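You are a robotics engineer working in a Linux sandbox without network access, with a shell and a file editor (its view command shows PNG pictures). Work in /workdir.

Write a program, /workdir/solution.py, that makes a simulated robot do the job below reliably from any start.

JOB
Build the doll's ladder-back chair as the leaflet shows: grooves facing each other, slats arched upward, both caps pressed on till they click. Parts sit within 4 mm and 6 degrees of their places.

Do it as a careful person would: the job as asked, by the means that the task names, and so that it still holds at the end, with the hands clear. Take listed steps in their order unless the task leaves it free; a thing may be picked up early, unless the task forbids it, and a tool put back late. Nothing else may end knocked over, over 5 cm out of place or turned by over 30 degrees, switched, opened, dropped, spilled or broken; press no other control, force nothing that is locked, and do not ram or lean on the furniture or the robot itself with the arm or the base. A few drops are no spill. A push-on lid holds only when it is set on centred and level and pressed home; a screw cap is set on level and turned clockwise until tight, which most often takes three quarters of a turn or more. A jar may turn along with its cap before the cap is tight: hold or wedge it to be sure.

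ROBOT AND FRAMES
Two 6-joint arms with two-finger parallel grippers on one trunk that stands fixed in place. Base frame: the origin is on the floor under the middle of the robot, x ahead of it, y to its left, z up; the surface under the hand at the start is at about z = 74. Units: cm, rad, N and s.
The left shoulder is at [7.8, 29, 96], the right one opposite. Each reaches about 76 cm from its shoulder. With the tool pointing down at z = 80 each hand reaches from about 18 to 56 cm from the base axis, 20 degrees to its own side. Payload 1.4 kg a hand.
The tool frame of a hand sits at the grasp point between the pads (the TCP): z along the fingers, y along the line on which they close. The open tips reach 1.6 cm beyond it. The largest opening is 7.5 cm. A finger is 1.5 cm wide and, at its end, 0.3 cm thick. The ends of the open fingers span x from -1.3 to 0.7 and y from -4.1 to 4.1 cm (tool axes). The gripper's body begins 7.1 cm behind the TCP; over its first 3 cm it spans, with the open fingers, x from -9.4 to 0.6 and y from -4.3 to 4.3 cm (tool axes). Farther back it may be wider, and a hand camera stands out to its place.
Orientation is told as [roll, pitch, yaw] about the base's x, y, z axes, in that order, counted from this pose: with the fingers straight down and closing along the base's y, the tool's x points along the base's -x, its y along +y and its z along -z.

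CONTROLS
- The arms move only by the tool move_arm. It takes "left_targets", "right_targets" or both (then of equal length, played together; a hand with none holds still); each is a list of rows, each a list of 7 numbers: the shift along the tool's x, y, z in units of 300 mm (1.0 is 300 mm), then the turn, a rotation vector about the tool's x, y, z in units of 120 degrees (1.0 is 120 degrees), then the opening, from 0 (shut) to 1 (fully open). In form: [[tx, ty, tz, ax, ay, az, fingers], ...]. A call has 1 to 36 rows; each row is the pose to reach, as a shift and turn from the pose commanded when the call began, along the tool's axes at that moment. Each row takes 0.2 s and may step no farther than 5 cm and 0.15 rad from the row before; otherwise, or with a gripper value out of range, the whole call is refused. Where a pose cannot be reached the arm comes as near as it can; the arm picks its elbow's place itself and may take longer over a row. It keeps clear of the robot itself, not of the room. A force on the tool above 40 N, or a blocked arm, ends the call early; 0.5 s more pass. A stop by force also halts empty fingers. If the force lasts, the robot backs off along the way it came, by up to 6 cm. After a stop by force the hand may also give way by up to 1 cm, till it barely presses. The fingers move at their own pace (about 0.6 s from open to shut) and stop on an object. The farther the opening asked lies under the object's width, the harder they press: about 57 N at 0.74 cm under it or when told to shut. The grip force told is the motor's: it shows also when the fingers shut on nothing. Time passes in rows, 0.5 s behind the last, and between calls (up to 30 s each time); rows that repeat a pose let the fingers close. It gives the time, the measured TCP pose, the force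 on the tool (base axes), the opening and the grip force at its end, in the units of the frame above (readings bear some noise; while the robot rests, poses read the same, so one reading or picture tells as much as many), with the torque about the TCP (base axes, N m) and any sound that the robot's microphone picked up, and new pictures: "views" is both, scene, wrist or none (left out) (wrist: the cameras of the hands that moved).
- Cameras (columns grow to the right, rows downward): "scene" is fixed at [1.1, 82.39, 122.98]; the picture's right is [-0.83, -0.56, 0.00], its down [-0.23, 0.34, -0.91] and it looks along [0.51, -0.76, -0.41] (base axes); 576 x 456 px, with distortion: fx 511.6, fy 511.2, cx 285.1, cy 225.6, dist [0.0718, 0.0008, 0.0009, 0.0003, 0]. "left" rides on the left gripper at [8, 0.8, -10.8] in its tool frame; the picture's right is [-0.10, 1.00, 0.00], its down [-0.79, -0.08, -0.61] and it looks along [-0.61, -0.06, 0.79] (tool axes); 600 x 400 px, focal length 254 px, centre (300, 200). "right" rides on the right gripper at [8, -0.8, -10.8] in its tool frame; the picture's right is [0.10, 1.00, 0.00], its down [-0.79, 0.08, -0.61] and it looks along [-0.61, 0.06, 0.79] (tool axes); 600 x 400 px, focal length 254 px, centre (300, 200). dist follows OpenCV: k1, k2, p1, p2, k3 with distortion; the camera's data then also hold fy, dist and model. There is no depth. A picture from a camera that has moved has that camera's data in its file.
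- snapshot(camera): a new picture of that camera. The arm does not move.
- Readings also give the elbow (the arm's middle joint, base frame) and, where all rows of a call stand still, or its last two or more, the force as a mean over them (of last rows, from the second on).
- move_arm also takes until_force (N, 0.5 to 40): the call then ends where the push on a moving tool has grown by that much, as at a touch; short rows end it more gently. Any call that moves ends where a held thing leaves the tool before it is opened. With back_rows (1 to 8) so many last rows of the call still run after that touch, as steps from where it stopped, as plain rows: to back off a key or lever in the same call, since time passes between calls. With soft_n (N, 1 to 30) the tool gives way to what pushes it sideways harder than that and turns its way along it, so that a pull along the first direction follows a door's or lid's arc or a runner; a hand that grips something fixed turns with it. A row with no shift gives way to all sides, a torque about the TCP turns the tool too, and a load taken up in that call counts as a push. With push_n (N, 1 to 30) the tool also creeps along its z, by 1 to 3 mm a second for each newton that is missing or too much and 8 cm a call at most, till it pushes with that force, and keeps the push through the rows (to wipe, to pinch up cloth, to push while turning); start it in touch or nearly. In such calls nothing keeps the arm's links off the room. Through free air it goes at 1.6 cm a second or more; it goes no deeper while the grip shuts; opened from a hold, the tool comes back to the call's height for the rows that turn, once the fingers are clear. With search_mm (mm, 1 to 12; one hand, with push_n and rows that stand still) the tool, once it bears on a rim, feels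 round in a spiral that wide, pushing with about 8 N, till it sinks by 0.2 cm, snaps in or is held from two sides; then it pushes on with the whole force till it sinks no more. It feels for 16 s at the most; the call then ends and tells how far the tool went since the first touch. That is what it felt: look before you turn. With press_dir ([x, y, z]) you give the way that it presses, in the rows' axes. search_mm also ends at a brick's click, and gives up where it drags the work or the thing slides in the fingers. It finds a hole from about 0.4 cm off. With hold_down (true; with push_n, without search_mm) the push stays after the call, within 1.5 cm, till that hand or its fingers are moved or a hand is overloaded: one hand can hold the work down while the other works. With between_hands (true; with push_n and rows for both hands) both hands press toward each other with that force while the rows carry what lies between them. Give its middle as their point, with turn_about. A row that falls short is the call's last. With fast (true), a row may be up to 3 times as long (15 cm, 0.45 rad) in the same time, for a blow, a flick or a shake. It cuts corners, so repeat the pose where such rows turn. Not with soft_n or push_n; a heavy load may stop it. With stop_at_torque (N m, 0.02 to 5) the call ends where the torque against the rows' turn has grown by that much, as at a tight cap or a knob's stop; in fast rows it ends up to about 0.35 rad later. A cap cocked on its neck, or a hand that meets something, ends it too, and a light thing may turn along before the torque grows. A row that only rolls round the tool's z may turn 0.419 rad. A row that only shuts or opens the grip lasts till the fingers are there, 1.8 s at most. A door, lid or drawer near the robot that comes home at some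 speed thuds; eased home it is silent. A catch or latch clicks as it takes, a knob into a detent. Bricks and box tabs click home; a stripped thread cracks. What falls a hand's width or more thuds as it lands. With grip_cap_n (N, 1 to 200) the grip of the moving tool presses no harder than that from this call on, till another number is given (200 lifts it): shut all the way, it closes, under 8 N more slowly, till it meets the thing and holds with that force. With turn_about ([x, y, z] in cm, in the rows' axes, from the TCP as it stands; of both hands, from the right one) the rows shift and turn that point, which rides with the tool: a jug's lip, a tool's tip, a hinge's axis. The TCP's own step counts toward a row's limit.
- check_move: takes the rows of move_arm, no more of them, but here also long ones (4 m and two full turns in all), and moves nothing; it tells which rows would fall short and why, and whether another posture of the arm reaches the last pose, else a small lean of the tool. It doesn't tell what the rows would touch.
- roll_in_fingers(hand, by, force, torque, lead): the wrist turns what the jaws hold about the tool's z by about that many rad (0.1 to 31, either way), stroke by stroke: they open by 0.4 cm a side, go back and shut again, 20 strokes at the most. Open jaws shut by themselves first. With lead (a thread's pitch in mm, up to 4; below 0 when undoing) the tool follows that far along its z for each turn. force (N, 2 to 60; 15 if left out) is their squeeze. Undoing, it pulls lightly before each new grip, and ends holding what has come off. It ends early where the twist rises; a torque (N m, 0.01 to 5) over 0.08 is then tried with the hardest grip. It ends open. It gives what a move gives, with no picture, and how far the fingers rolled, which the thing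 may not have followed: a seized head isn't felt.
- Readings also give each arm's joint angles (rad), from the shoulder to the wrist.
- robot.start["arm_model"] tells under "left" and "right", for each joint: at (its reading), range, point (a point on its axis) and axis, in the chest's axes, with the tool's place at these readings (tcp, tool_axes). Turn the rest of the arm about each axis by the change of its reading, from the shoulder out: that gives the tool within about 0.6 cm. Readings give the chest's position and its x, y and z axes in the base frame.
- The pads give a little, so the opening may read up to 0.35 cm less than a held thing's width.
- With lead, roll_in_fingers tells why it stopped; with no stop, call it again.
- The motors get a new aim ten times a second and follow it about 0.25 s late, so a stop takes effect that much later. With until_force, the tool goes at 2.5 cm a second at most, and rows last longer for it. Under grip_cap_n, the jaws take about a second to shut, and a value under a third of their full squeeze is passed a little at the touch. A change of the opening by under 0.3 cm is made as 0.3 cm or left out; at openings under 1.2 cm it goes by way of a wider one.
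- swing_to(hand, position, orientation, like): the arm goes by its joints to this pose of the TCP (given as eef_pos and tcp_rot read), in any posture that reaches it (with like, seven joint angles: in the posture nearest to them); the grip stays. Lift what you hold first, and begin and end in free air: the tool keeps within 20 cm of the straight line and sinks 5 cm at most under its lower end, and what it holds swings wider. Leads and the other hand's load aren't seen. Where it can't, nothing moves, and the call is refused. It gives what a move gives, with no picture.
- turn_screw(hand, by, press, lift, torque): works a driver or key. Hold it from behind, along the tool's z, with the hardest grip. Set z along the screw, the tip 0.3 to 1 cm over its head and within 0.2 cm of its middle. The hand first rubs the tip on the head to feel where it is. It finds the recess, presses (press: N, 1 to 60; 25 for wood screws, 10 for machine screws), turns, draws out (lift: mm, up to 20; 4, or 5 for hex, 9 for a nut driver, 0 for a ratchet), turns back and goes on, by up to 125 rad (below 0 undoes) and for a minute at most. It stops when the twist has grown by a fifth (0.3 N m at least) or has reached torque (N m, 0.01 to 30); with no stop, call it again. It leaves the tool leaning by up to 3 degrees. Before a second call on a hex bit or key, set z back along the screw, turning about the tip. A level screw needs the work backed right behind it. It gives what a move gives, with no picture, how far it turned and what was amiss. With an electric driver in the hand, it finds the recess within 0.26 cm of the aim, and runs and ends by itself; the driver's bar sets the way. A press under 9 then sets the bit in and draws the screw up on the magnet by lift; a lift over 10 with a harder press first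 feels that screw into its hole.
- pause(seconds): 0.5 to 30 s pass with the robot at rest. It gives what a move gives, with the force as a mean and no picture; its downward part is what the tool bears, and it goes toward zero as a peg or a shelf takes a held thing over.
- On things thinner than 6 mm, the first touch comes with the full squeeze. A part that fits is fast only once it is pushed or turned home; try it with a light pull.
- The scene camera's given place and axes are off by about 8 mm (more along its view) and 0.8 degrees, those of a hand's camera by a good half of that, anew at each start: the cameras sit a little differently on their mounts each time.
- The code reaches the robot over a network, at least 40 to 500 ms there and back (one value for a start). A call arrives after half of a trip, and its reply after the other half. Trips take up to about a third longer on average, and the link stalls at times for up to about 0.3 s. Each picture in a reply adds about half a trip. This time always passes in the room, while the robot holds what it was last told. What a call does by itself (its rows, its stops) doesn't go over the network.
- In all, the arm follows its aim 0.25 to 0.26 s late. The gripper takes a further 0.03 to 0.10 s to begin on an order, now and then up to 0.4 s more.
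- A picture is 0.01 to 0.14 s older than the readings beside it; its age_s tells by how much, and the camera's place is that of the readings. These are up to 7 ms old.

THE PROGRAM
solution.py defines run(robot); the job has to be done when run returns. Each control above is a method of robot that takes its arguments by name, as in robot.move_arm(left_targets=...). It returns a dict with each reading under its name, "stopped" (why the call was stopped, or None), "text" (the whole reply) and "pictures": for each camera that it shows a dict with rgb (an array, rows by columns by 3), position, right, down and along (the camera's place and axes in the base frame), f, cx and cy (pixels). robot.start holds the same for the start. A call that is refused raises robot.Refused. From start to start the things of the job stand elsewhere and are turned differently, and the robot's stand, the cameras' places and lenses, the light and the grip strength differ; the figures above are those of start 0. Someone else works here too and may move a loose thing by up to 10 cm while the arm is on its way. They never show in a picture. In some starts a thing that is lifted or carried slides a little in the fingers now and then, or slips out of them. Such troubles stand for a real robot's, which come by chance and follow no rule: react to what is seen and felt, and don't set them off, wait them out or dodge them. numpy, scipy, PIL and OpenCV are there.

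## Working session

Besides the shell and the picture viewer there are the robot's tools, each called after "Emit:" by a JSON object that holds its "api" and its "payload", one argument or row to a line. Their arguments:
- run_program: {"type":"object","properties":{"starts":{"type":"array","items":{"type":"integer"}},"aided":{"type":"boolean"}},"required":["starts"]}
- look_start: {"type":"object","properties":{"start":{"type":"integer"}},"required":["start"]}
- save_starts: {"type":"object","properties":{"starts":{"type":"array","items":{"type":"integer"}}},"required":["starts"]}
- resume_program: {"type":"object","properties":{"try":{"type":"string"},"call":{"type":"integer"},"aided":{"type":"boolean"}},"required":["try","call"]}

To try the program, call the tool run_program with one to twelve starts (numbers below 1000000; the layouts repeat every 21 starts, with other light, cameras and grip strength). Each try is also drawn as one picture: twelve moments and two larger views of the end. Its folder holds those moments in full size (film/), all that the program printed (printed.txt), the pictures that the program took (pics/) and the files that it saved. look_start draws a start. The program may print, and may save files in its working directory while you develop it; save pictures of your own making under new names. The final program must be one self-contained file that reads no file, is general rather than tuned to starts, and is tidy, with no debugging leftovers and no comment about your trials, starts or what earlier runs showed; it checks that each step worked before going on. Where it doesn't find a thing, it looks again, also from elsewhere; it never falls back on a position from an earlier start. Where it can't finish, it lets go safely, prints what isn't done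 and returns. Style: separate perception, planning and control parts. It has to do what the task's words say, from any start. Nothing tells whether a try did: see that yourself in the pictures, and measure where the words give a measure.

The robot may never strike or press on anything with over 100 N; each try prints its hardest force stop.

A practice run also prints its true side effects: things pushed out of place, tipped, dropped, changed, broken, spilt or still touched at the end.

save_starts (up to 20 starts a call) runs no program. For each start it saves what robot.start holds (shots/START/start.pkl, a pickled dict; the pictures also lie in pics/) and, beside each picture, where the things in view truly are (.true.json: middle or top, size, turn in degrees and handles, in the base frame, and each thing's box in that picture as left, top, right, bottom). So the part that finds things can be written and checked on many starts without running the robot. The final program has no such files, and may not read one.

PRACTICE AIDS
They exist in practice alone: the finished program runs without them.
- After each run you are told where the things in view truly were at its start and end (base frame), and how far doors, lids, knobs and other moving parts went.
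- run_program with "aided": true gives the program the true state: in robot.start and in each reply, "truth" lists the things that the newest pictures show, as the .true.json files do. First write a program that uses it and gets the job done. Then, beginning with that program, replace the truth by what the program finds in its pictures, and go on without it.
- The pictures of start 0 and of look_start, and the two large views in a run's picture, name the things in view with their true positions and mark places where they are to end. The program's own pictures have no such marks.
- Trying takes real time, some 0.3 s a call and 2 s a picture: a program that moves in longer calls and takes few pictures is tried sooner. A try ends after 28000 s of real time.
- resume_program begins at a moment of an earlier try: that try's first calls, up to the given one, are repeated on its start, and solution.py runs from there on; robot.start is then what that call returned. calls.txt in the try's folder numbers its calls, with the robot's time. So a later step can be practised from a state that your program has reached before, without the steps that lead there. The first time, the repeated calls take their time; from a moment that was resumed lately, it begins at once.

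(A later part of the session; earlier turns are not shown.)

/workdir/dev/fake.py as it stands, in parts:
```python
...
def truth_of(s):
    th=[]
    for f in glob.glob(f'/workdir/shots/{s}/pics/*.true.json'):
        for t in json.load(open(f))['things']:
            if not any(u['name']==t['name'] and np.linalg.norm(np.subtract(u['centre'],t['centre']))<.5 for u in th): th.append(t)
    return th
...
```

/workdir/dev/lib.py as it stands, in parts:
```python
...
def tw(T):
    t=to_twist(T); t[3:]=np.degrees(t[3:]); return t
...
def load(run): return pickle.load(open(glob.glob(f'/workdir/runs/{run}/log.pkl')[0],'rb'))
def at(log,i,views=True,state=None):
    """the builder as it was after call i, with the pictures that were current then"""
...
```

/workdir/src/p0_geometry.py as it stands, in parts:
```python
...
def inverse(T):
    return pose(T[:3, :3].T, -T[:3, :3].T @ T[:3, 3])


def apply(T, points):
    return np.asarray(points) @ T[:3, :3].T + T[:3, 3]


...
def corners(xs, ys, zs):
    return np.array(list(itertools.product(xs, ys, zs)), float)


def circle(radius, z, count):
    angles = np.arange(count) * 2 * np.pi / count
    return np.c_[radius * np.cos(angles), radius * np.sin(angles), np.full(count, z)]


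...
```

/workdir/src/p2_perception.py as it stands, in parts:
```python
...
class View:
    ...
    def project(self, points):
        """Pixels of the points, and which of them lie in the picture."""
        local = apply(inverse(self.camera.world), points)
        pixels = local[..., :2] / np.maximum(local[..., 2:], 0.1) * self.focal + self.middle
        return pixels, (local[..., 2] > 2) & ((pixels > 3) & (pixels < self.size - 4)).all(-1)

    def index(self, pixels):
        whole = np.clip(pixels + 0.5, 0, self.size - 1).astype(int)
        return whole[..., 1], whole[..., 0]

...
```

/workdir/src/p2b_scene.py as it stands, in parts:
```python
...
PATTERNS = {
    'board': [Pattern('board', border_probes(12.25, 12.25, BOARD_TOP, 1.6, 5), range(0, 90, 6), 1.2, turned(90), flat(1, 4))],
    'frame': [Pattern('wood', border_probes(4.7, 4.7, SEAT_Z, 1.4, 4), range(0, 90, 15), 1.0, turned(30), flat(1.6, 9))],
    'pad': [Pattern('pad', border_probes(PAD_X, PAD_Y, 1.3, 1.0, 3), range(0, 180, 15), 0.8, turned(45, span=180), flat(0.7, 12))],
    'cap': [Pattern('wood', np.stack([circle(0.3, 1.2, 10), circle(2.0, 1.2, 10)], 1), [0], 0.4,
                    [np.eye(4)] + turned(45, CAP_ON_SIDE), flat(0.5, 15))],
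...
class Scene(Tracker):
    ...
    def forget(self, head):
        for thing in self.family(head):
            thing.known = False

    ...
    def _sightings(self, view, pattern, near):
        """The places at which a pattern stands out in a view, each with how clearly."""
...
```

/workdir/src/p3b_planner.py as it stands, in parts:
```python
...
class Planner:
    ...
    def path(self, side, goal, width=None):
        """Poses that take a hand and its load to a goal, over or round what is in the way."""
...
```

```bash
cd /workdir && cat src/p5_job.py; cat dev/build.sh dev/wrap.py
```

```text
# =============================================================================
# The job
# =============================================================================

class Builder:
    """Carries out the leaflet's steps and checks each of them."""

    IN_HAND = spread(0.15, 0.06, 0.15, 0.7, 2.5, 0.7)

    def __init__(self, robot):
        self.scene = Scene(robot.start)
        self.planner = Planner(robot.start, self.scene)
        self.arms = {side: Arm(robot, side, self.planner) for side in SIDES}
        self.frame = self.scene.frame
        self.done = []

    # ---- Looking

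    def look(self, sides, things=None):
        """Takes pictures and updates the scene. Returns the things that are not where they were thought to be."""
        for side in sides:
            if side not in self.scene.views:
                self.arms[side].snapshot()
        astray = self.scene.track(self.scene.known() if things is None else things)
        if astray: DBG('astray', [r for r in self.scene.report if r[2] < .33])  #DEV
        return astray

    def survey(self, wanted):
        """Looks over the table, from more places if need be, till the wanted things are found."""
        scene = self.scene
        for number in range(4):
            for arm in self.arms.values():
                arm.travel(self.planner.lookout(arm.side, number), 0.0)
            for thing in self.look(SIDES):
                scene.forget(thing)
            for thing in scene.boards + [scene.frame, scene.pad] + scene.caps:
                if not thing.known:
                    scene.find(thing)
            if all(thing.known for thing in wanted):
                return
        raise Trouble('could not find the ' + ', '.join(thing.kind for thing in wanted if not thing.known))

    def chair(self):
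        return self.scene.family(self.frame)

    def watch(self, worker, points, elevation):
        """Brings the idle hand's camera to where it sees the points from the side."""
        arm = self.arms[other_side(worker.side)]
        across = heading(np.mean(points, 0) - worker.hand.camera.position)
        goal = self.planner.viewpoint(arm.side, points, elevation, across)
        arm.travel(goal, 0.0)

    # ---- Handling

    def reach(self, arm, goal, opening=None):
        """Takes a hand to a goal; the other one steps back first if it is in the way."""
        other = self.arms[other_side(arm.side)]
        rooms = [self.planner.clearance(arm.side, goal, self.planner.obstacles(arm.side, both), opening, True) for both in (True, False)]
        if rooms[0] < min(rooms[1], self.planner.ROOM_TO_PASS):
            other.travel(self.planner.lookout(other.side))
        arm.travel(goal, opening)

    def pick(self, arm, part, grasp, lift):
        scene = self.scene
        top = apply(part.world, part.shape.vertices)[:, 2].max()
        rise = top + 3.2 - (part.world @ grasp.T)[2, 3]
        self.reach(arm, raised(part.world @ grasp.T, rise + 1), grasp.opening)
        arm.settle(raised(part.world @ grasp.T, rise))
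        scene.loosen(part.lineage[-1], flat(0.3, 2), shift(*part.position))
        for attempt in range(5):
            if part in self.look([arm.side]):
                raise Trouble(f'the {part.kind} is not where it was')
            goal = raised(part.world @ grasp.T, 0.4)
            miss = np.abs(to_twist(inverse(goal) @ arm.tcp)[:3])
            DBG('pick', part.kind, tw(inverse(goal) @ arm.tcp))
            if (miss < (0.22, 0.12, 0.22)).all():
                break
            arm.settle(goal, 0.7)
        arm.glide(part.world @ grasp.T, 0.2)
        off = to_twist(inverse(part.world @ grasp.T) @ arm.tcp) * (1, 0, 1, 0, 1, 0)
        arm.grip(grasp.width)
        DBG('grip', arm.hand.width, arm.force, off)
        if abs(arm.hand.width - grasp.width) > 0.3:
            raise Trouble(f'the fingers did not close on the {part.kind}')
        scene.put(part, arm.hand.tcp, inverse(grasp.T @ from_twist(off)), self.IN_HAND, arm.tcp)
        arm.glide(raised(arm.tcp, lift + 0.6))

    def let_go(self, arm, part, parent, T, doubt, opening):
        arm.open(opening)
        self.scene.put(part, parent, T, doubt)

    def on_table(self, T):
        return shift(*T[:2, 3], TABLE_Z) @ turn(Z, heading(T[:3, 0]))

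    def bring_frame(self):
        """Sets the frame down where both arms can work on it."""
        for _ in range(5):
            site = self.planner.site()
            distance, angle = gap(self.frame.world, site)
            if distance < 1.5 and angle < 8:
                return
            side, grasp, angle = self.planner.shove(self.frame, site)
            DBG('shove', side, grasp.T[:3, 3], angle, site[:2, 3])
            arm = self.arms[side]
            self.pick(arm, self.frame, grasp, 1.5)
            start = self.on_table(self.frame.world)
            count = int(max(distance / 1.2, abs(angle) / 5)) + 2
            way = [self.planner.slide(start, site[:3, 3], angle, share) @ inverse(self.frame.T) for share in np.linspace(0, 1, count)]
            arm.follow([raised(T, 1.8) for T in way])
            arm.settle(raised(way[-1], 0.8))
            arm.glide(raised(way[-1], -0.1), 0.25)
            self.let_go(arm, self.frame, None, self.on_table(self.frame.world), flat(0.3, 2), grasp.opening)
            arm.glide(raised(arm.tcp, 4), 1.0)
            self.look([side])

    def offer(self, arm, mating, elevation):
        """Carries a part to above its opening and sets the other hand to watch."""
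        self.look([arm.side], [mating.part])
        self.reach(arm, mating.tool(z=3.0))
        self.watch(arm, apply(mating.opening, corners((-0.5, 0.5), (-0.5, 0.5), (0.1, 1.5))), elevation)
        arm.settle(mating.tool(z=2.2))
        self.look(SIDES)
        DBG('offer', mating.offset, self.scene.report)
        arm.settle(mating.tool(z=1.0), 0.6)
        self.observe(arm, mating.part)
        DBG('offer', mating.offset, self.scene.report)

    def observe(self, arm, part, touched=0.0):
        """Looks at a held part and the chair with both cameras; a touch may have shifted them."""
        scene = self.scene
        scene.loosen(self.frame, touched * spread(0.25, 0.25, 0.04, 0.6, 0.6, 2.5))
        scene.loosen(part, touched * self.IN_HAND / 3, arm.tcp)
        scene.loosen(arm.hand.tcp, touched * loose(0.1, 0.5))
        for post in scene.posts:
            if post.parent is self.frame:
                scene.loosen(post, touched * spread(roll=0.7, pitch=0.7), post.world @ shift(z=TENON))
        astray = self.look(SIDES, self.chair() + [part])

    def engage(self, arm, matings, wiggle=0.0):
        """Lowers a part till each of its points in turn has entered its opening, and tries anew where one lands on a rim."""
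        part = matings[0].part
        for attempt in range(25):
            arm.settle(matings[0].tool(z=0.45), 0.35)
            self.observe(arm, part, attempt > 0)
            DBG('hover', matings[0].offset, tw(inverse(matings[0].tool()) @ arm.tcp)[3:], min(r[2] for r in self.scene.report))
            if np.abs(matings[0].offset[:2]).max() > 0.22:
                continue
            for mating in matings:
                heights = np.arange(0.3, -0.55, -0.035 if wiggle else -0.2)
                arm.follow([mating.tool(wiggle * np.sin(1.1 * k), wiggle * np.cos(1.45 * k), z) for k, z in enumerate(heights)]
                           + [mating.tool(z=-0.5)])
                self.observe(arm, part, 1.0)
                DBG('DOWN', mating.offset, arm.force, min(r[2] for r in self.scene.report))
                if mating.offset[2] > -0.2 or np.abs(mating.offset[:2]).max() > 0.45:
                    break
            else:
                return
        raise Trouble(f'the {part.kind} does not go in')

    def fit_post(self, post):
        free = [m for m in (-1, 1) if not any(other.parent is self.frame and other.T[0, 3] * m > 0 for other in self.scene.posts)]
        side, grasp, number = self.planner.transfer(post, [self.frame.world @ socket_pose(m) for m in free])
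        arm, place = self.arms[side], socket_pose(free[number])
        DBG('post', side, free[number], tw(grasp.T))
        self.pick(arm, post, grasp, 3.5)
        mating = Mating(post, (0, 0, 0), pose(place[:3, :3], 0), self.frame, place[:3, 3] + TENON * Z)
        self.offer(arm, mating, 35)
        self.engage(arm, [mating], 0.3)
        for force in (2, 5, 9):
            arm.press(post.position, (mating.tool(z=-TENON), -force * Z))
            self.observe(arm, post, 1.0)
            DBG('seat', mating.offset, arm.force)
            if mating.offset[2] < 0.12 - TENON:
                break
        if len(free) == 1:
            self.swing_chair(arm, post)
        self.let_go(arm, post, self.frame, place, spread(0.02, 0.02, 0.05, 0.7, 0.7, 1.5), grasp.opening)
        arm.glide(raised(arm.tcp, 8.5), 1.5)
        self.scene.loosen(self.frame, flat(0.4, 3))
        self.look(SIDES)
        DBG('placed', tw(inverse(place) @ post.T), self.scene.report)

    def swing_chair(self, arm, post):
        """Turns the chair by the post in hand till its back lies in line with the left arm."""
        start, shoulder = self.on_table(self.frame.world), self.planner.arms['left'].base
        spot = self.planner.site()[:3, 3]
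        out = (spot - shoulder)[:2]
        angle = wrap(heading(out) + np.degrees(np.arcsin(SOCKET_Y / np.linalg.norm(out))) - heading(start[:3, 0]))
        other = self.arms[other_side(arm.side)]
        other.travel(self.planner.lookout(other.side))
        hold = inverse(start) @ arm.tcp
        arm.follow([self.planner.slide(start, spot, angle, share) @ hold for share in np.linspace(0, 1, 16)])
        self.scene.put(self.frame, None, self.on_table(arm.tcp @ inverse(hold)), flat(0.6, 3))

    def fit_slat(self, slat):
        level = sum(other.parent is self.frame for other in self.scene.slats)
        place = shift(0, SOCKET_Y, SEAT_Z - TENON + GROOVE_FOOT + level * SLAT_HEIGHT)
        top = shift(0, SOCKET_Y, SEAT_Z - TENON + POST_TOP)
        side, grasp, number = self.planner.transfer(slat, [self.frame.world @ top @ turn(Z, flip) for flip in (0, 180)])
        arm, flip = self.arms[side], turn(Z, 180 * number)
        DBG('slat', side, number, tw(grasp.T))
        self.pick(arm, slat, grasp, 2.5)
        ahead = int(np.sign((flip @ grasp.T)[0, 2]))
        matings = []
        for m in (ahead, -ahead):
            post, = (post for post in self.scene.posts if post.T[0, 3] * m > 0)
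            matings.append(Mating(slat, apply(flip, m * SLAT_END * X), turn(Y, 6 * ahead) @ flip, post, (0.72, 0, POST_TOP)))
        self.offer(arm, matings[0], 25)
        self.engage(arm, matings)
        sliding = Mating(slat, (0, 0, 0), flip, self.frame, top[:3, 3])
        obstacles = self.planner.obstacles(side, False)
        depths = np.linspace(1.0, top[2, 3] - place[2, 3], 30)
        depth = max([1.0, *itertools.takewhile(lambda d: self.planner.clearance(side, sliding.tool(z=-d), obstacles) > 1.3, depths)])
        arm.glide(sliding.tool(z=-1.0))
        arm.glide(sliding.tool(z=-depth))
        self.observe(arm, slat, 1.0)
        DBG('slid', depth, sliding.offset, arm.force)
        self.let_go(arm, slat, self.frame, place @ flip, spread(0.05, 0.05, 0.1, 0.7, 0.7, 0.7), 2.0)
        arm.glide(raised(arm.tcp, depth + 1.5), 1.5)
        self.scene.loosen(self.frame, flat(0.4, 3))
        self.look(SIDES)
        DBG('placed', tw(inverse(place @ flip) @ slat.T), self.scene.report)

    def fit_cap(self, cap):
        free = [post for post in self.scene.posts if not any(other.parent is post for other in self.scene.caps)]
        options = list(itertools.product(free, range(0, 360, 20)))
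        level = turn(Z, heading(self.frame.world[:3, 0]))
        side, grasp, number = self.planner.transfer(cap, [shift(*apply(post.world, POST_TOP * Z)) @ level @ turn(Z, yaw) for post, yaw in options])
        arm, (post, yaw) = self.arms[side], options[number]
        DBG('cap', side, post.T[0, 3], yaw, tw(grasp.T))
        self.pick(arm, cap, grasp, 2.5)
        mating = Mating(cap, (0, 0, 0), turn(Z, yaw), post, PIN_TOP * Z)
        self.offer(arm, mating, 15)
        self.engage(arm, [mating])
        for force in (4, 8, 12, 17, 22, 27):
            arm.press(cap.position, (mating.tool(z=POST_TOP - PIN_TOP), -force * Z))
            text = arm.reply['text']
            self.observe(arm, cap, 1.0)
            DBG('press', force, mating.offset, arm.force, tw(cap.seen_from(post))[3:], tilt(self.frame.world))
            if 'click' in text:
                break
        arm.press(cap.position, (mating.tool(z=POST_TOP - PIN_TOP), 0 * Z))
        self.let_go(arm, cap, post, shift(z=POST_TOP), spread(0.03, 0.03, 0.1, 1, 1), grasp.opening)
        arm.glide(raised(arm.tcp, 4), 1.0)
        self.scene.put(self.frame, None, self.on_table(self.frame.world), flat(0.4, 3))
        self.look(SIDES)
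        DBG('placed', tw(cap.T), self.scene.report)

    def fit_pad(self, pad):
        front = (0, RECESS_Y[0] + 0.3, SEAT_Z)
        lean = turn(X, 15)
        side, grasp, number = self.planner.transfer(
            pad, [self.frame.world @ shift(*front) @ lean @ shift(y=PAD_Y) @ turn(Z, flip) for flip in (0, 180)])
        arm, flip = self.arms[side], turn(Z, 180 * number)
        DBG('pad', side, number, tw(grasp.T))
        self.pick(arm, pad, grasp, 2.5)
        mating = Mating(pad, apply(flip, -PAD_Y * Y), lean @ flip, self.frame, front)
        self.offer(arm, mating, 40)
        self.engage(arm, [mating], 0.2)
        arm.glide(mating.tool(y=-0.35, z=-0.4), 0.15)
        place = shift(0, np.mean(RECESS_Y), RECESS_Z) @ flip
        start, width = arm.tcp, arm.hand.width
        forward = -mating.opening[:3, 1]
        self.let_go(arm, pad, self.frame, place, spread(0.05, 0.1, 0.2, 4, 1, 1), width + 0.8)
        self.scene.loosen(self.frame, flat(0.4, 3))
        self.look(SIDES)
        DBG('placed', tw(inverse(place) @ pad.T), self.scene.report)
        arm.follow([shift(*0.5 * forward) @ start], 7.5)
        arm.glide(shift(*(0.7 * forward - 0.8 * Z)) @ start, 0.2)
        arm.glide(shift(*(1.4 * forward - 0.8 * Z)) @ start, 0.15)
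        arm.glide(shift(*(0.8 * forward - 0.6 * Z)) @ start, 0.3)
        arm.glide(arm.tcp @ shift(z=-4), 1.0)
        self.scene.loosen(self.frame, flat(0.4, 3))
        self.scene.put(pad, self.frame, place, spread(0.05, 0.1, 0.2, 4, 1, 1))
        self.look(SIDES)
        DBG('raked', tw(inverse(place) @ pad.T), self.scene.report)


def run(robot):
    builder = Builder(robot)
    scene = builder.scene
    scene.calibrate()
    builder.survey(scene.things)
    builder.bring_frame()
    for post in scene.posts[::-1]:
        builder.fit_post(post)
    for slat in scene.slats[::-1]:
        builder.fit_slat(slat)
    for cap in scene.caps:
        builder.fit_cap(cap)
    builder.fit_pad(scene.pad)
    for arm in builder.arms.values():
        arm.travel(builder.planner.lookout(arm.side))
#!/bin/bash
# build.sh            -> clean;  build.sh dev [experiment] -> with recorder
cd /workdir
if [ "$1" = dev ]; then cat src/p*.py dev/wrap.py $2 > solution.py; else cat src/p*.py | grep -v '#DEV' | grep -v '^ *DBG(' > solution.py; fi
python -m py_compile solution.py && wc -l solution.py


# ---- development wrapper
import pickle, time, traceback, re, os
np.set_printoptions(precision=2, suppress=True, linewidth=200)
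def tw(T):
    t=to_twist(T); t[3:]=np.degrees(t[3:]); return t
def dump_state(b):
    sc=b.scene; idx=lambda n: None if n is None else (sc.nodes.index(n) if n in sc.nodes else 'keep')
    return dict(cov=sc.covariance.astype(np.float64), nodes=[(idx(n.parent),n.T,n.known) for n in sc.nodes],
        hands={h:(x.read.T,x.width) for h,x in sc.hands.items()}, arms={h:(a.aim,a.opening,a.lead.copy()) for h,a in b.arms.items()},
        extra={k:v for k,v in vars(b).items() if isinstance(v,(int,float,np.ndarray))}, done=[sc.nodes.index(n) for n in getattr(b,'done',[])])
def load_state(b,s):
    sc=b.scene; sc.covariance=s['cov'].copy(); sc.views={}
    for n,(p,T,k) in zip(sc.nodes,s['nodes']):
        if p!='keep': n.parent=None if p is None else sc.nodes[p]
        n.T,n.known=T,k
    for h,(T,w) in s['hands'].items(): sc.hands[h].read.T=T; sc.hands[h].open_to(w)
    for h,(aim,o,l) in s['arms'].items(): b.arms[h].aim,b.arms[h].opening,b.arms[h].lead=aim,o,l.copy()
    vars(b).update(s['extra']); b.done=[sc.nodes[i] for i in s['done']]
class Rec:
    def __init__(self,robot):
        self.robot=robot; self.start=robot.start; self.Refused=robot.Refused; self.log=[dict(name='start',r=robot.start,state=None)]; self.b=None
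    def __getattr__(self,name):
        def f(**kw):
            if self.b: self.log[-1]['state']=dump_state(self.b)
            r=getattr(self.robot,name)(**kw)
            self.log.append(dict(name=name,kw=kw,r=r,state=None,stack=[x.name for x in traceback.extract_stack() if x.filename==f.__code__.co_filename][1:-1]))
            odd=[x for x in r['text'].split('\n') if not re.match(r'(time_s|left_|right_|chest|taken|stops so far|\w+ joints allow|truth)',x)]
            if odd: DBG('   ',' | '.join(odd)[:300])
            return r
        return f
REC=None
def DBG(*a): print('[%d]'%(len(REC.log)-1 if REC else 0),*[round(x,2) if isinstance(x,float) else x for x in a],file=open('dbg.txt','a'))
_init=Builder.__init__
def _init2(self,robot):
    _init(self,robot); robot.b=self
Builder.__init__=_init2
def resumed(robot,run,call):
    log=pickle.load(open(f'/workdir/runs/{run}/log.pkl','rb')); now=robot.start
    robot.start=log[0]['r']; b=Builder(robot); load_state(b,log[call]['state']); robot.log=log[:call+1]
    for l in robot.log[1:]: l['r'].pop('pictures',0)
    return b
_run=globals().get('run')
def run(robot):
    global REC
    REC=Rec(robot); t0=time.time()
    try: (globals().get('main') or _run)(REC)
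    except Exception: DBG(traceback.format_exc()); print(traceback.format_exc()[-200:])
    finally:
        if REC.b: REC.log[-1]['state']=dump_state(REC.b)
        pickle.dump(REC.log,open('log.pkl','wb')); print('calls',len(REC.log),'pics',sum(l['name']=='snapshot' for l in REC.log),'wall %.0f cpu %.0f'%(time.time()-t0,time.process_time()))
```

```bash
cd /workdir && cat dev/lib.py dev/show.py dev/fake.py dev/d1.py; ls runs shots | head -80; du -sh runs shots; df -h /workdir | tail -1
```

```text
import pickle, glob, json, time, sys, os
for f in sorted(glob.glob('/workdir/src/p*.py')): exec(compile(open(f).read(),f,'exec'))
np.set_printoptions(precision=2,suppress=True,linewidth=200)
def overlay(sc,view,things=None,s=2,crop=None,blockers=None,label=''):
    im=cv2.resize(view.image[...,::-1].clip(0,255).astype(np.uint8),None,fx=s,fy=s,interpolation=cv2.INTER_CUBIC)
    for t in sc.traces([view],[t for t in sc.things if t.known] if things is None else things,blockers):
        for u in (t.pixels+.5)*s-.5: im[int(round(u[1])),int(round(u[0]))]=(0,255,0)
    if crop is not None:
        u=(view.project(np.asarray(crop[0],float))[0]*s); r=int(crop[1]*s)
        im=cv2.getRectSubPix(im,(2*r+1,2*r+1),(float(int(np.clip(u[0],r,im.shape[1]-r-1))),float(int(np.clip(u[1],r,im.shape[0]-r-1)))))
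    im=np.ascontiguousarray(im[::-1,::-1])
    if label: cv2.putText(im,label,(3,14),0,.5,(255,255,0),1)
    return im
def sheet(path,ims,cols):
    ims=list(ims); h=max(i.shape[0] for i in ims); w=max(i.shape[1] for i in ims)
    ims=[cv2.copyMakeBorder(i,0,h-i.shape[0],0,w-i.shape[1],0) for i in ims]
    while len(ims)%cols: ims.append(ims[0]*0)
    cv2.imwrite(path,np.vstack([np.hstack(ims[i:i+cols]) for i in range(0,len(ims),cols)]))
def tw(T):
    t=to_twist(T); t[3:]=np.degrees(t[3:]); return t
_src=open('/workdir/dev/wrap.py').read()
exec(_src[_src.index('def dump_state'):_src.index('class Rec')])
def DBG(*a): print(*[round(x,2) if isinstance(x,float) else x for x in a])
class Dummy:
    def __init__(s,start): s.start=start
def load(run): return pickle.load(open(glob.glob(f'/workdir/runs/{run}/log.pkl')[0],'rb'))
def at(log,i,views=True,state=None):
    """the builder as it was after call i, with the pictures that were current then"""
    b=Builder(Dummy(log[0]['r'])); load_state(b,log[i if state is None else state]['state'])
    while views and log[i]['name']=='snapshot':
        for h,p in log[i]['r']['pictures'].items():
            if h not in b.scene.views: b.scene.see(h,p)
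        i-=1
    return b
from lib import *
# show.py run cols scale [crop=node:radius] calls...
log=load(sys.argv[1]); cols=int(sys.argv[2]); s=float(sys.argv[3]); ims=[]; crop=None; plain=False
for a in sys.argv[4:]:
    if a=='plain': plain=True; continue
    if a.startswith('crop='): crop=a[5:].split(':') if a[5:] else None; continue
    i=int(a); j=i
    while j+1<len(log) and log[j+1]['name']=='snapshot': j+=1
    b=at(log,i,state=j); sc=b.scene; h=list(log[i]['r']['pictures'])[0]
    c=None if not crop else (apply(sc.things[int(crop[0])].world,[float(x) for x in crop[2:5]] or [0,0,0]),int(crop[1]))
    ims.append(overlay(sc,sc.views[h],things=[] if plain else None,s=s,crop=c,label=f'{i} {h}'))
sheet('../tmp/a.png',ims,cols)
from lib import *
import lib, traceback
def truth_of(s):
    th=[]
    for f in glob.glob(f'/workdir/shots/{s}/pics/*.true.json'):
        for t in json.load(open(f))['things']:
            if not any(u['name']==t['name'] and np.linalg.norm(np.subtract(u['centre'],t['centre']))<.5 for u in th): th.append(t)
    return th
class Fake:
    def __init__(s,start): s.start=start; s.r=dict(start); s.r['stopped']=None; s.r['text']='click'; s.rows=0; s.calls=0
    def move_arm(s,**kw):
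        h=[h for h in SIDES if h+'_targets' in kw][0]; rows=np.array(kw[h+'_targets']); assert len(rows)<=36
        T0=last=read_pose(s.r,h); s.rows+=len(rows); s.calls+=1
        for row in rows:
            T=T0@from_twist(row[:6]*np.repeat([30,np.radians(120)],3)); d,a=gap(last,T); assert d<5 and a<8.59,(d,a); last=T; assert 0<=row[6]<=1
        s.r=dict(s.r); s.r[h+'_eef_pos']=T[:3,3]; s.r[h+'_tcp_rot']=Rotation.from_matrix((T@FINGERS_DOWN)[:3,:3]).as_euler('xyz'); s.r[h+'_width']=max(row[6]*7.5,s.hold.get(h,0))
        if row[6]>0: s.hold.pop(h,0)
        return s.r
    hold={}
def setup(s):
    st=pickle.load(open(f'../shots/{s}/start.pkl','rb')); R=Fake(st); R.hold={}; b=Builder(R); sc=b.scene; th=truth_of(s)
    P=lambda t: shift(*t['centre'][:2],t['foot_top_z'][0])@turn(Z,t['yaw'])
    get=lambda n: sorted([t for t in th if n in t['name']],key=lambda t:-t['centre'][1])
    for n,things in (('frame',[sc.frame]),('pad',[sc.pad]),('cap',sc.caps),('board',sc.boards)):
        for x,t in zip(things,get(n)): sc.put(x,None,P(t),spread())
    for p,(bd,T) in sc.holders.items(): sc.put(p,bd,T,spread())
    for x in sc.things:
        if not x.known: print('  no truth for',x.kind); sc.put(x,None,shift(29,47,74),spread())
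    b.look=lambda *a,**k: set(); sc.calibrate=lambda:0; sc.report=[(0,0,1)]
    for a in b.arms.values():
        def grip(w,a=a,g=a.grip): R.hold[a.side]=w-.08; g(w)
        a.grip=grip
    return b,R
if __name__=='__main__':
    v='-v' in sys.argv
    for s in [int(a) for a in sys.argv[1:] if a!='-v']:
        b,R=setup(s); notes=[]
        lib.DBG=(lambda *a: print(*a)) if v else (lambda *a: notes.append(a[0][:4]+':'+a[1][0]) if a[0] in('post','slat','cap','pad','shove') else notes.append('%.1f'%a[1]) if a[0]=='slid' else 0)
        lib.Builder=lambda r: b; t=time.time()
        try: run(R); res='ok'
        except Exception as e: res=repr(e)+' '+' '.join(x.name for x in traceback.extract_tb(e.__traceback__)[2:])
        lib.Builder=Builder
        print(s,res,'cpu %.0f rows %d calls %d'%(time.time()-t,R.rows,R.calls),*notes,flush=True)
from lib import *
NAME={'frame':'doll chair frame','post':'grooved post','slat':'arched slat','pad':'seat pad','cap':'post cap','board':'parts board'}
def err(t,truth):
    c=[x for x in truth if x['name']==NAME[t.kind]]
    if not c: return 'no truth'
    x=min(c,key=lambda x:np.linalg.norm(t.centre[:2]-x['centre'][:2]))
    dy=wrap(heading(t.world[:3,0])-x['yaw'])
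    if t.kind=='pad': dy=wrap(2*dy)/2
    if t.kind=='cap': dy=tilt(t.world)-x['tilt']
    d=np.linalg.norm(t.centre[:2]-x['centre'][:2])
    return '%.1f/%d'%(d,dy)+('!!!' if d>2.5 or abs(dy)>7 else '')
if __name__=='__main__':
  for s in map(int,sys.argv[1:]):
    st=pickle.load(open(f'../shots/{s}/start.pkl','rb')); sc=Scene(st); sc.calibrate(); t0=time.time()
    truth=[t for f in glob.glob(f'../shots/{s}/pics/*.true.json') for t in json.load(open(f))['things']]
    out=[]
    for t in sc.boards+[sc.frame,sc.pad]+sc.caps:
        sc.last=(0,[0,0,0]); ok=sc.find(t)
        out.append('%s %s (%.2f %.2f %.2f)'%(t.kind[0],err(t,truth) if ok else 'MISS',sc.last[0],*sc.last[1][:2]))
    print(s,'%.0fs'%(time.time()-t0),' '.join(out),flush=True)
runs:
003_start0
004_start0
004_start6
005_start0
006_start0
007_start0
008_start2
008_start3
009_start0
010_start0
010_start1
010_start4
010_start5
010_start7
010_start8
011_start0
011_start1
011_start10
011_start2
011_start6
011_start9

shots:
0
1
10
11
12
13
14
15
16
17
18
19
2
20
3
4
5
6
7
8
9
1.2G	runs
68M	shots
/dev/vda        252G  2.8G   79G   4% /
```

View /workdir/start0/pics/000_scene.png

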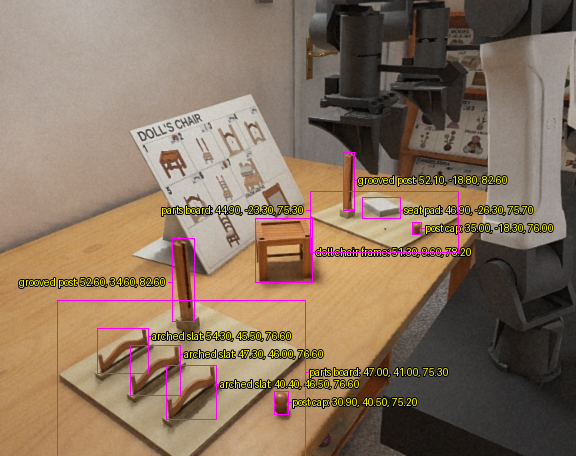

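```bash
cd /workdir/dev && export OMP_NUM_THREADS=1 OPENBLAS_NUM_THREADS=1 && cat > t1.py <<'E'
from lib import *
log=load('011_start10')
s=[l for l in log if l['name']=='snapshot'][3]['r']
print(s.keys()); p=list(s['pictures'].values())[0]; print({k:v for k,v in p.items() if k!='rgb'}); print(s['text'][:300])
b=at(log,5); k=b.planner.arms['left']; print(k.low,k.high,k.lengths,k.tool,k.base)
print([l for l in log if l['name']=='move_arm'][30]['r']['text'][:1500])
E
python t1.py; python fake.py 0 3 5; grep -h -i -E "left the tool|heard|body" ../runs/011_*/dbg.txt | cut -c1-260 | head -20
```

```text
dict_keys(['stopped', 'text', 'taken', 'truth', 'pictures'])
{'position': array([42.45,  5.36, 92.61]), 'right': array([-0.14,  0.99, -0.01]), 'down': array([0.51, 0.08, 0.85]), 'along': array([ 0.85,  0.11, -0.52]), 'f': 253.7, 'cx': 300.0, 'cy': 200.0, 'age_s': 0.054}
taken
[-3.02 -1.54 -0.21 -4.44 -1.54 -2.06] [ 2.58  2.06  2.81 -1.37  1.54  2.06] [ 2.   26.39 25.23  7.4 ] [[ -1.     0.     0.    -4.4 ]
 [  0.     1.     0.    -0.  ]
 [  0.     0.    -1.   -16.63]
 [  0.     0.     0.     1.  ]] [ 6.   29.99 96.  ]
time_s: 111.5
left_eef_pos: [34.52, 5.62, 86.76]
left_tcp_rot: [-0.005, -0.11, -0.016]
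left_contact_force: [-0.4, 0.3, -0.1]
left_wrist_torque: [0.02, 0.0, 0.0]
left_width: 3.33
left_grasp_force: 0.0
left_joint angles: [0.665, 0.508, 0.0, 1.621, 0.922, 1.634, 0.646]
left_elbow: [17.71, 20.8, 119.1]
right_eef_pos: [59.6, -31.05, 85.84]
right_tcp_rot: [-0.023, -0.628, -0.208]
right_contact_force: [1.0, 1.4, 0.2]
right_wrist_torque: [-0.02, 0.02, 0.0]
right_width: 4.25
right_grasp_force: 0.0
right_joint angles: [0.012, 0.719, 0.0, 1.412, 0.4, 1.723, 0.18]
right_elbow: [25.4, -29.7, 115.88]
right joints allow a turn about the tool's z of: [1.92, -2.269]
chest position: [0.0, -0.01, 96.0]
chest axes: [[1.0, 0.0, 0.0], [0.0, 1.0, 0.0], [0.0, 0.0, 1.0]]
0 ok cpu 11 rows 1424 calls 160 shov:l post:r post:l slat:l 6.5 slat:l 6.7 slat:l 3.8 cap:l cap:l pad:r
3 ok cpu 9 rows 1537 calls 173 shov:l shov:l post:r post:l slat:l 6.5 slat:l 6.7 slat:l 3.8 cap:l cap:l pad:r
5 ok cpu 9 rows 1421 calls 157 shov:r post:r post:l slat:l 6.5 slat:l 6.7 slat:l 3.8 cap:l cap:r pad:r
[143]     stopped in row 4 (left hand): the held thing left the tool; the commanded pose is now the measured one
<run_path>.Trouble: the left arm stopped: stopped in row 4 (left hand): the held thing left the tool; the commanded pose is now the measured one
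[292]     heard: snap
[306]     right hand out of reach, approached as far as the arm can: row 4 (row 4: the arm would meet the robot's body; short by 0.9 cm and 0.0 rad)
[215]     left hand out of reach, approached as far as the arm can: row 16 (row 16: the arm would meet the robot's body; short by 0.6 cm and 0.14 rad)
```

```bash
cd /workdir/dev && export OMP_NUM_THREADS=1 OPENBLAS_NUM_THREADS=1 && cat > t1.py <<'E'
from lib import *
from fake import truth_of
for run in sorted(glob.glob('../runs/01[01]_*')):
    name=os.path.basename(run); s=int(name.split('start')[1]); log=load(name); th=truth_of(s)
    i=[k for k,l in enumerate(log) if l['name']=='snapshot'][1]
    b=at(log,i); sc=b.scene
    for c in sc.caps: sc.forget(c)
    def col(v,pts):
        px,ok=v.project(pts); im=np.log(cv2.GaussianBlur(v.image,(0,0),1.0)+4)[v.index(px[ok])]
        return np.median(np.c_[im[:,0]-im[:,1],im[:,1]-im[:,2],im[:,1]],0) if ok.any() else np.zeros(3)
    for h,v in sc.views.items():
        print(name,h,'frame',col(v,apply(sc.frame.world,corners([-2,0,2],[-2,0,1],[8]))))
        for score,T in sc._sightings(v,PATTERNS['cap'][0],None):
            d=min([np.linalg.norm(T[:2,3]-t['centre'][:2]) for t in th if 'cap' in t['name']]+[99])
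            print('    ','TRUE ' if d<3 else 'false',T[:2,3].round(),'%.2f'%score,col(v,apply(T,circle(.3,1.2,10))),col(v,apply(T,circle(2,1.2,10))))
E
python t1.py; cat > t2.py <<'E'
from lib import *
for run in sorted(glob.glob('../runs/011_*')):
    log=load(os.path.basename(run)); b=at(log,1,False); sc=b.scene; first={}; worst={}
    for i,l in enumerate(log):
        if not l['state']: continue
        for k,(p,T,kn) in enumerate(l['state']['nodes']):
            if k>=6 and p in (1,4):
                first.setdefault(k,T); d=tw(T@inverse(first[k])); worst[k]=np.where(np.abs(d)>np.abs(worst.get(k,0)),d,worst.get(k,0))
            elif k in first: print(run[-7:],sc.nodes[k].kind,worst.pop(k)); first.pop(k)
p=log[0]['r']['pictures']['left']; print(repr(p['right'].tolist()),p['position'].tolist())
E
python t2.py
```

```text
010_start0 right frame [0.4  0.49 4.97]
     TRUE  [ 35. -18.] 1.00 [0.53 0.55 4.28] [0.12 0.2  5.12]
     false [23.  5.] 0.90 [0.61 0.45 3.44] [0.18 0.14 4.18]
     false [24. 14.] 0.90 [0.68 0.58 3.59] [0.27 0.38 4.29]
010_start0 left frame [0.34 0.42 5.05]
     false [ 24. -11.] 1.00 [0.6  0.56 4.02] [0.24 0.24 4.61]
     TRUE  [31. 40.] 1.00 [0.53 0.58 4.32] [0.24 0.37 5.04]
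     TRUE  [ 35. -18.] 1.00 [0.56 0.65 4.19] [0.12 0.26 5.19]
010_start1 right frame [0.37 0.4  4.85]
     TRUE  [ 38. -41.] 1.00 [0.47 0.53 4.34] [0.11 0.23 5.01]
     TRUE  [48. 22.] 1.00 [0.52 0.58 4.09] [0.13 0.26 4.95]
     false [24.  1.] 0.89 [0.59 0.43 3.4 ] [0.16 0.13 4.09]
010_start1 left frame [0.31 0.42 5.23]
     TRUE  [48. 23.] 1.00 [0.4 0.4 4.7] [0.03 0.17 5.53]
     false [24. -2.] 0.91 [0.55 0.47 4.13] [0.09 0.08 4.59]
     false [25. -5.] 0.80 [0.57 0.53 4.19] [0.09 0.08 4.73]
010_start4 right frame [0.34 0.44 4.95]
     TRUE  [ 56. -24.] 1.00 [0.49 0.54 4.19] [0.1  0.2  5.13]
     TRUE  [46. 29.] 0.99 [0.53 0.61 4.23] [0.11 0.23 5.12]
     false [64. -3.] 0.96 [0.34 0.24 4.48] [0.07 0.07 5.1 ]
010_start4 left frame [0.3  0.35 5.16]
     TRUE  [46. 30.] 1.00 [0.45 0.5  4.65] [0.1  0.18 5.33]
     false [24. -9.] 0.90 [0.68 0.69 3.95] [0.25 0.42 4.55]
     false [24. -7.] 0.90 [0.65 0.59 3.95] [0.24 0.34 4.5 ]
010_start5 right frame [0.36 0.43 5.01]
     TRUE  [ 57. -33.] 0.97 [0.46 0.55 4.24] [0.12 0.26 5.17]
     TRUE  [50. 33.] 0.96 [0.5  0.6  4.21] [0.14 0.28 4.96]
     false [22.  3.] 0.91 [0.56 0.42 3.75] [0.18 0.11 4.38]
010_start5 left frame [0.4  0.54 4.95]
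     TRUE  [50. 34.] 1.00 [0.48 0.5  4.49] [0.15 0.3  5.01]
     false [ 24. -13.] 0.96 [0.68 0.72 3.88] [0.32 0.51 4.46]
     TRUE  [ 57. -32.] 0.94 [0.52 0.66 4.24] [0.22 0.36 4.99]
010_start7 right frame [0.32 0.39 5.04]
     TRUE  [47. 24.] 0.97 [0.51 0.62 4.18] [0.13 0.28 5.06]
     false [24.  7.] 0.85 [0.62 0.58 3.78] [0.24 0.44 4.44]
     TRUE  [48. 26.] 0.83 [0.35 0.41 4.83] [0.12 0.27 5.12]
010_start7 left frame [0.31 0.43 5.2 ]
     false [ 24. -14.] 1.00 [0.62 0.64 4.15] [0.2  0.41 4.8 ]
     TRUE  [47. 24.] 1.00 [0.43 0.52 4.57] [0.09 0.21 5.31]
     false [ 24. -11.] 0.92 [0.61 0.63 4.15] [0.19 0.35 4.78]
010_start8 right frame [0.36 0.48 4.99]
     TRUE  [ 34. -21.] 1.00 [0.5  0.59 4.53] [0.11 0.24 5.15]
     TRUE  [60. 25.] 1.00 [0.6  0.79 4.26] [0.27 0.5  5.05]
     false [22.  3.] 0.90 [0.57 0.51 3.81] [0.16 0.15 4.38]
010_start8 left frame [0.39 0.49 5.13]
     TRUE  [ 34. -20.] 1.00 [0.62 0.72 4.33] [0.18 0.31 5.25]
     false [ 24. -17.] 0.97 [0.46 0.42 4.63] [0.28 0.3  4.95]
     false [ 24. -13.] 0.95 [0.66 0.69 4.25] [0.31 0.38 4.98]
011_start0 right frame [0.4  0.49 4.97]
     TRUE  [ 35. -18.] 1.00 [0.53 0.55 4.26] [0.12 0.19 5.12]
     false [24. 13.] 0.90 [0.67 0.55 3.58] [0.27 0.37 4.29]
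     false [23.  5.] 0.89 [0.61 0.44 3.45] [0.2  0.15 4.17]
011_start0 left frame [0.34 0.41 5.05]
     false [ 24. -11.] 1.00 [0.6  0.56 4.  ] [0.25 0.25 4.59]
     TRUE  [31. 40.] 1.00 [0.52 0.61 4.35] [0.24 0.37 5.04]
     TRUE  [ 35. -18.] 1.00 [0.58 0.66 4.21] [0.12 0.27 5.17]
011_start1 right frame [0.37 0.4  4.84]
     TRUE  [ 38. -41.] 1.00 [0.46 0.56 4.45] [0.11 0.23 5.01]
     TRUE  [48. 22.] 0.96 [0.51 0.56 4.04] [0.13 0.24 4.95]
     false [24.  1.] 0.92 [0.58 0.45 3.43] [0.16 0.13 4.08]
011_start1 left frame [0.32 0.43 5.23]
     TRUE  [48. 22.] 1.00 [0.41 0.46 4.68] [0.02 0.17 5.53]
     false [24. -2.] 0.91 [0.55 0.47 4.14] [0.09 0.09 4.63]
     false [25. -5.] 0.81 [0.56 0.52 4.19] [0.07 0.08 4.75]
011_start10 right frame [0.26 0.38 5.12]
     TRUE  [ 42. -38.] 1.00 [0.39 0.46 4.53] [0.02 0.14 5.35]
     TRUE  [47. 14.] 1.00 [0.44 0.5  4.41] [0.01 0.14 5.3 ]
     false [29. 20.] 0.95 [0.47 0.38 3.99] [0.2  0.32 4.25]
011_start10 left frame [0.29 0.31 5.19]
     TRUE  [47. 15.] 1.00 [0.52 0.55 4.34] [0.08 0.16 5.36]
     TRUE  [ 42. -37.] 0.93 [0.5  0.53 4.42] [0.1  0.21 5.3 ]
     false [23. -4.] 0.92 [0.69 0.56 3.65] [0.2  0.16 4.27]
011_start2 right frame [0.3  0.38 5.11]
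     TRUE  [ 43. -29.] 1.00 [0.45 0.5  4.42] [0.08 0.22 5.26]
     false [24.  3.] 0.90 [0.6  0.47 3.69] [0.18 0.17 4.32]
     false [ 29. -41.] 0.89 [0.52 0.41 4.07] [0.24 0.41 4.41]
011_start2 left frame [0.42 0.55 4.91]
     TRUE  [43. 42.] 0.99 [0.58 0.62 4.31] [0.24 0.35 4.99]
     TRUE  [ 43. -28.] 0.99 [0.61 0.72 4.15] [0.18 0.33 5.07]
     false [29. 18.] 0.92 [0.46 0.56 4.2 ] [0.28 0.3  4.65]
011_start6 right frame [0.34 0.43 4.92]
     TRUE  [ 36. -17.] 1.00 [0.47 0.48 4.36] [0.08 0.17 5.15]
     false [22.  5.] 0.90 [0.59 0.45 3.57] [0.18 0.1  4.22]
     false [23. 14.] 0.87 [0.64 0.54 3.69] [0.23 0.42 4.38]
011_start6 left frame [0.36 0.39 4.92]
     TRUE  [ 36. -17.] 1.00 [0.56 0.64 4.  ] [0.15 0.28 5.01]
     false [65. -2.] 0.97 [0.41 0.29 4.38] [0.11 0.09 5.06]
     false [65. -9.] 0.89 [0.37 0.28 4.39] [0.14 0.1  4.9 ]
011_start9 right frame [0.35 0.42 5.  ]
     TRUE  [ 40. -28.] 1.00 [0.47 0.53 4.39] [0.08 0.22 5.26]
     false [24. 15.] 0.97 [0.62 0.61 3.8 ] [0.27 0.38 4.39]
     false [24. 12.] 0.92 [0.66 0.62 3.74] [0.28 0.31 4.31]
011_start9 left frame [0.43 0.54 4.78]
     TRUE  [ 40. -28.] 1.00 [0.58 0.68 3.93] [0.15 0.27 5.01]
     TRUE  [57. 33.] 0.98 [0.53 0.59 4.14] [0.3  0.42 4.87]
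     false [22. -2.] 0.88 [0.72 0.58 3.4 ] [0.22 0.21 3.96]
_start0 frame [-0.  0. -0.  0.  0.  0.]
_start0 post [-0.16  0.03 -0.3   0.35 -0.76  0.32]
_start0 post [-0.03 -0.03 -0.2  -0.29 -0.77  0.46]
_start0 slat [-0.22 -0.02 -0.14 -0.48 -2.7  -0.46]
start10 frame [0. 0. 0. 0. 0. 0.]
start10 frame [-0.  0. -0.  0.  0.  0.]
start10 post [-0.18  0.03 -0.06  0.35 -0.36 -0.16]
start10 post [-0.26  0.03 -0.32  0.24 -1.98 -0.26]
start10 slat [-0.15  0.04 -0.13  0.4  -0.24 -0.85]
start10 slat [-0.34 -0.09 -0.28  0.71 -0.35  0.93]
start10 slat [-0.33 -0.08 -0.26  0.7  -0.92  0.54]
start10 cap [-0.06  0.01 -0.24 -0.63  2.66  0.31]
_start9 frame [-0.  0. -0.  0.  0.  0.]
_start9 post [-0.23  0.01 -0.16 -0.23 -0.89  0.2 ]
_start9 post [-0.1   0.01 -0.16  0.29 -1.15 -0.18]
_start9 slat [-0.21 -0.01 -0.3   0.1  -2.2  -0.18]
_start9 slat [-0.1  -0.03 -0.1  -0.11 -2.75  0.24]
_start9 slat [-0.26 -0.03 -0.16  0.23 -2.41  0.2 ]
[0.0938, 0.9956, 0.008] [21.7, 41.24, 111.61]
```

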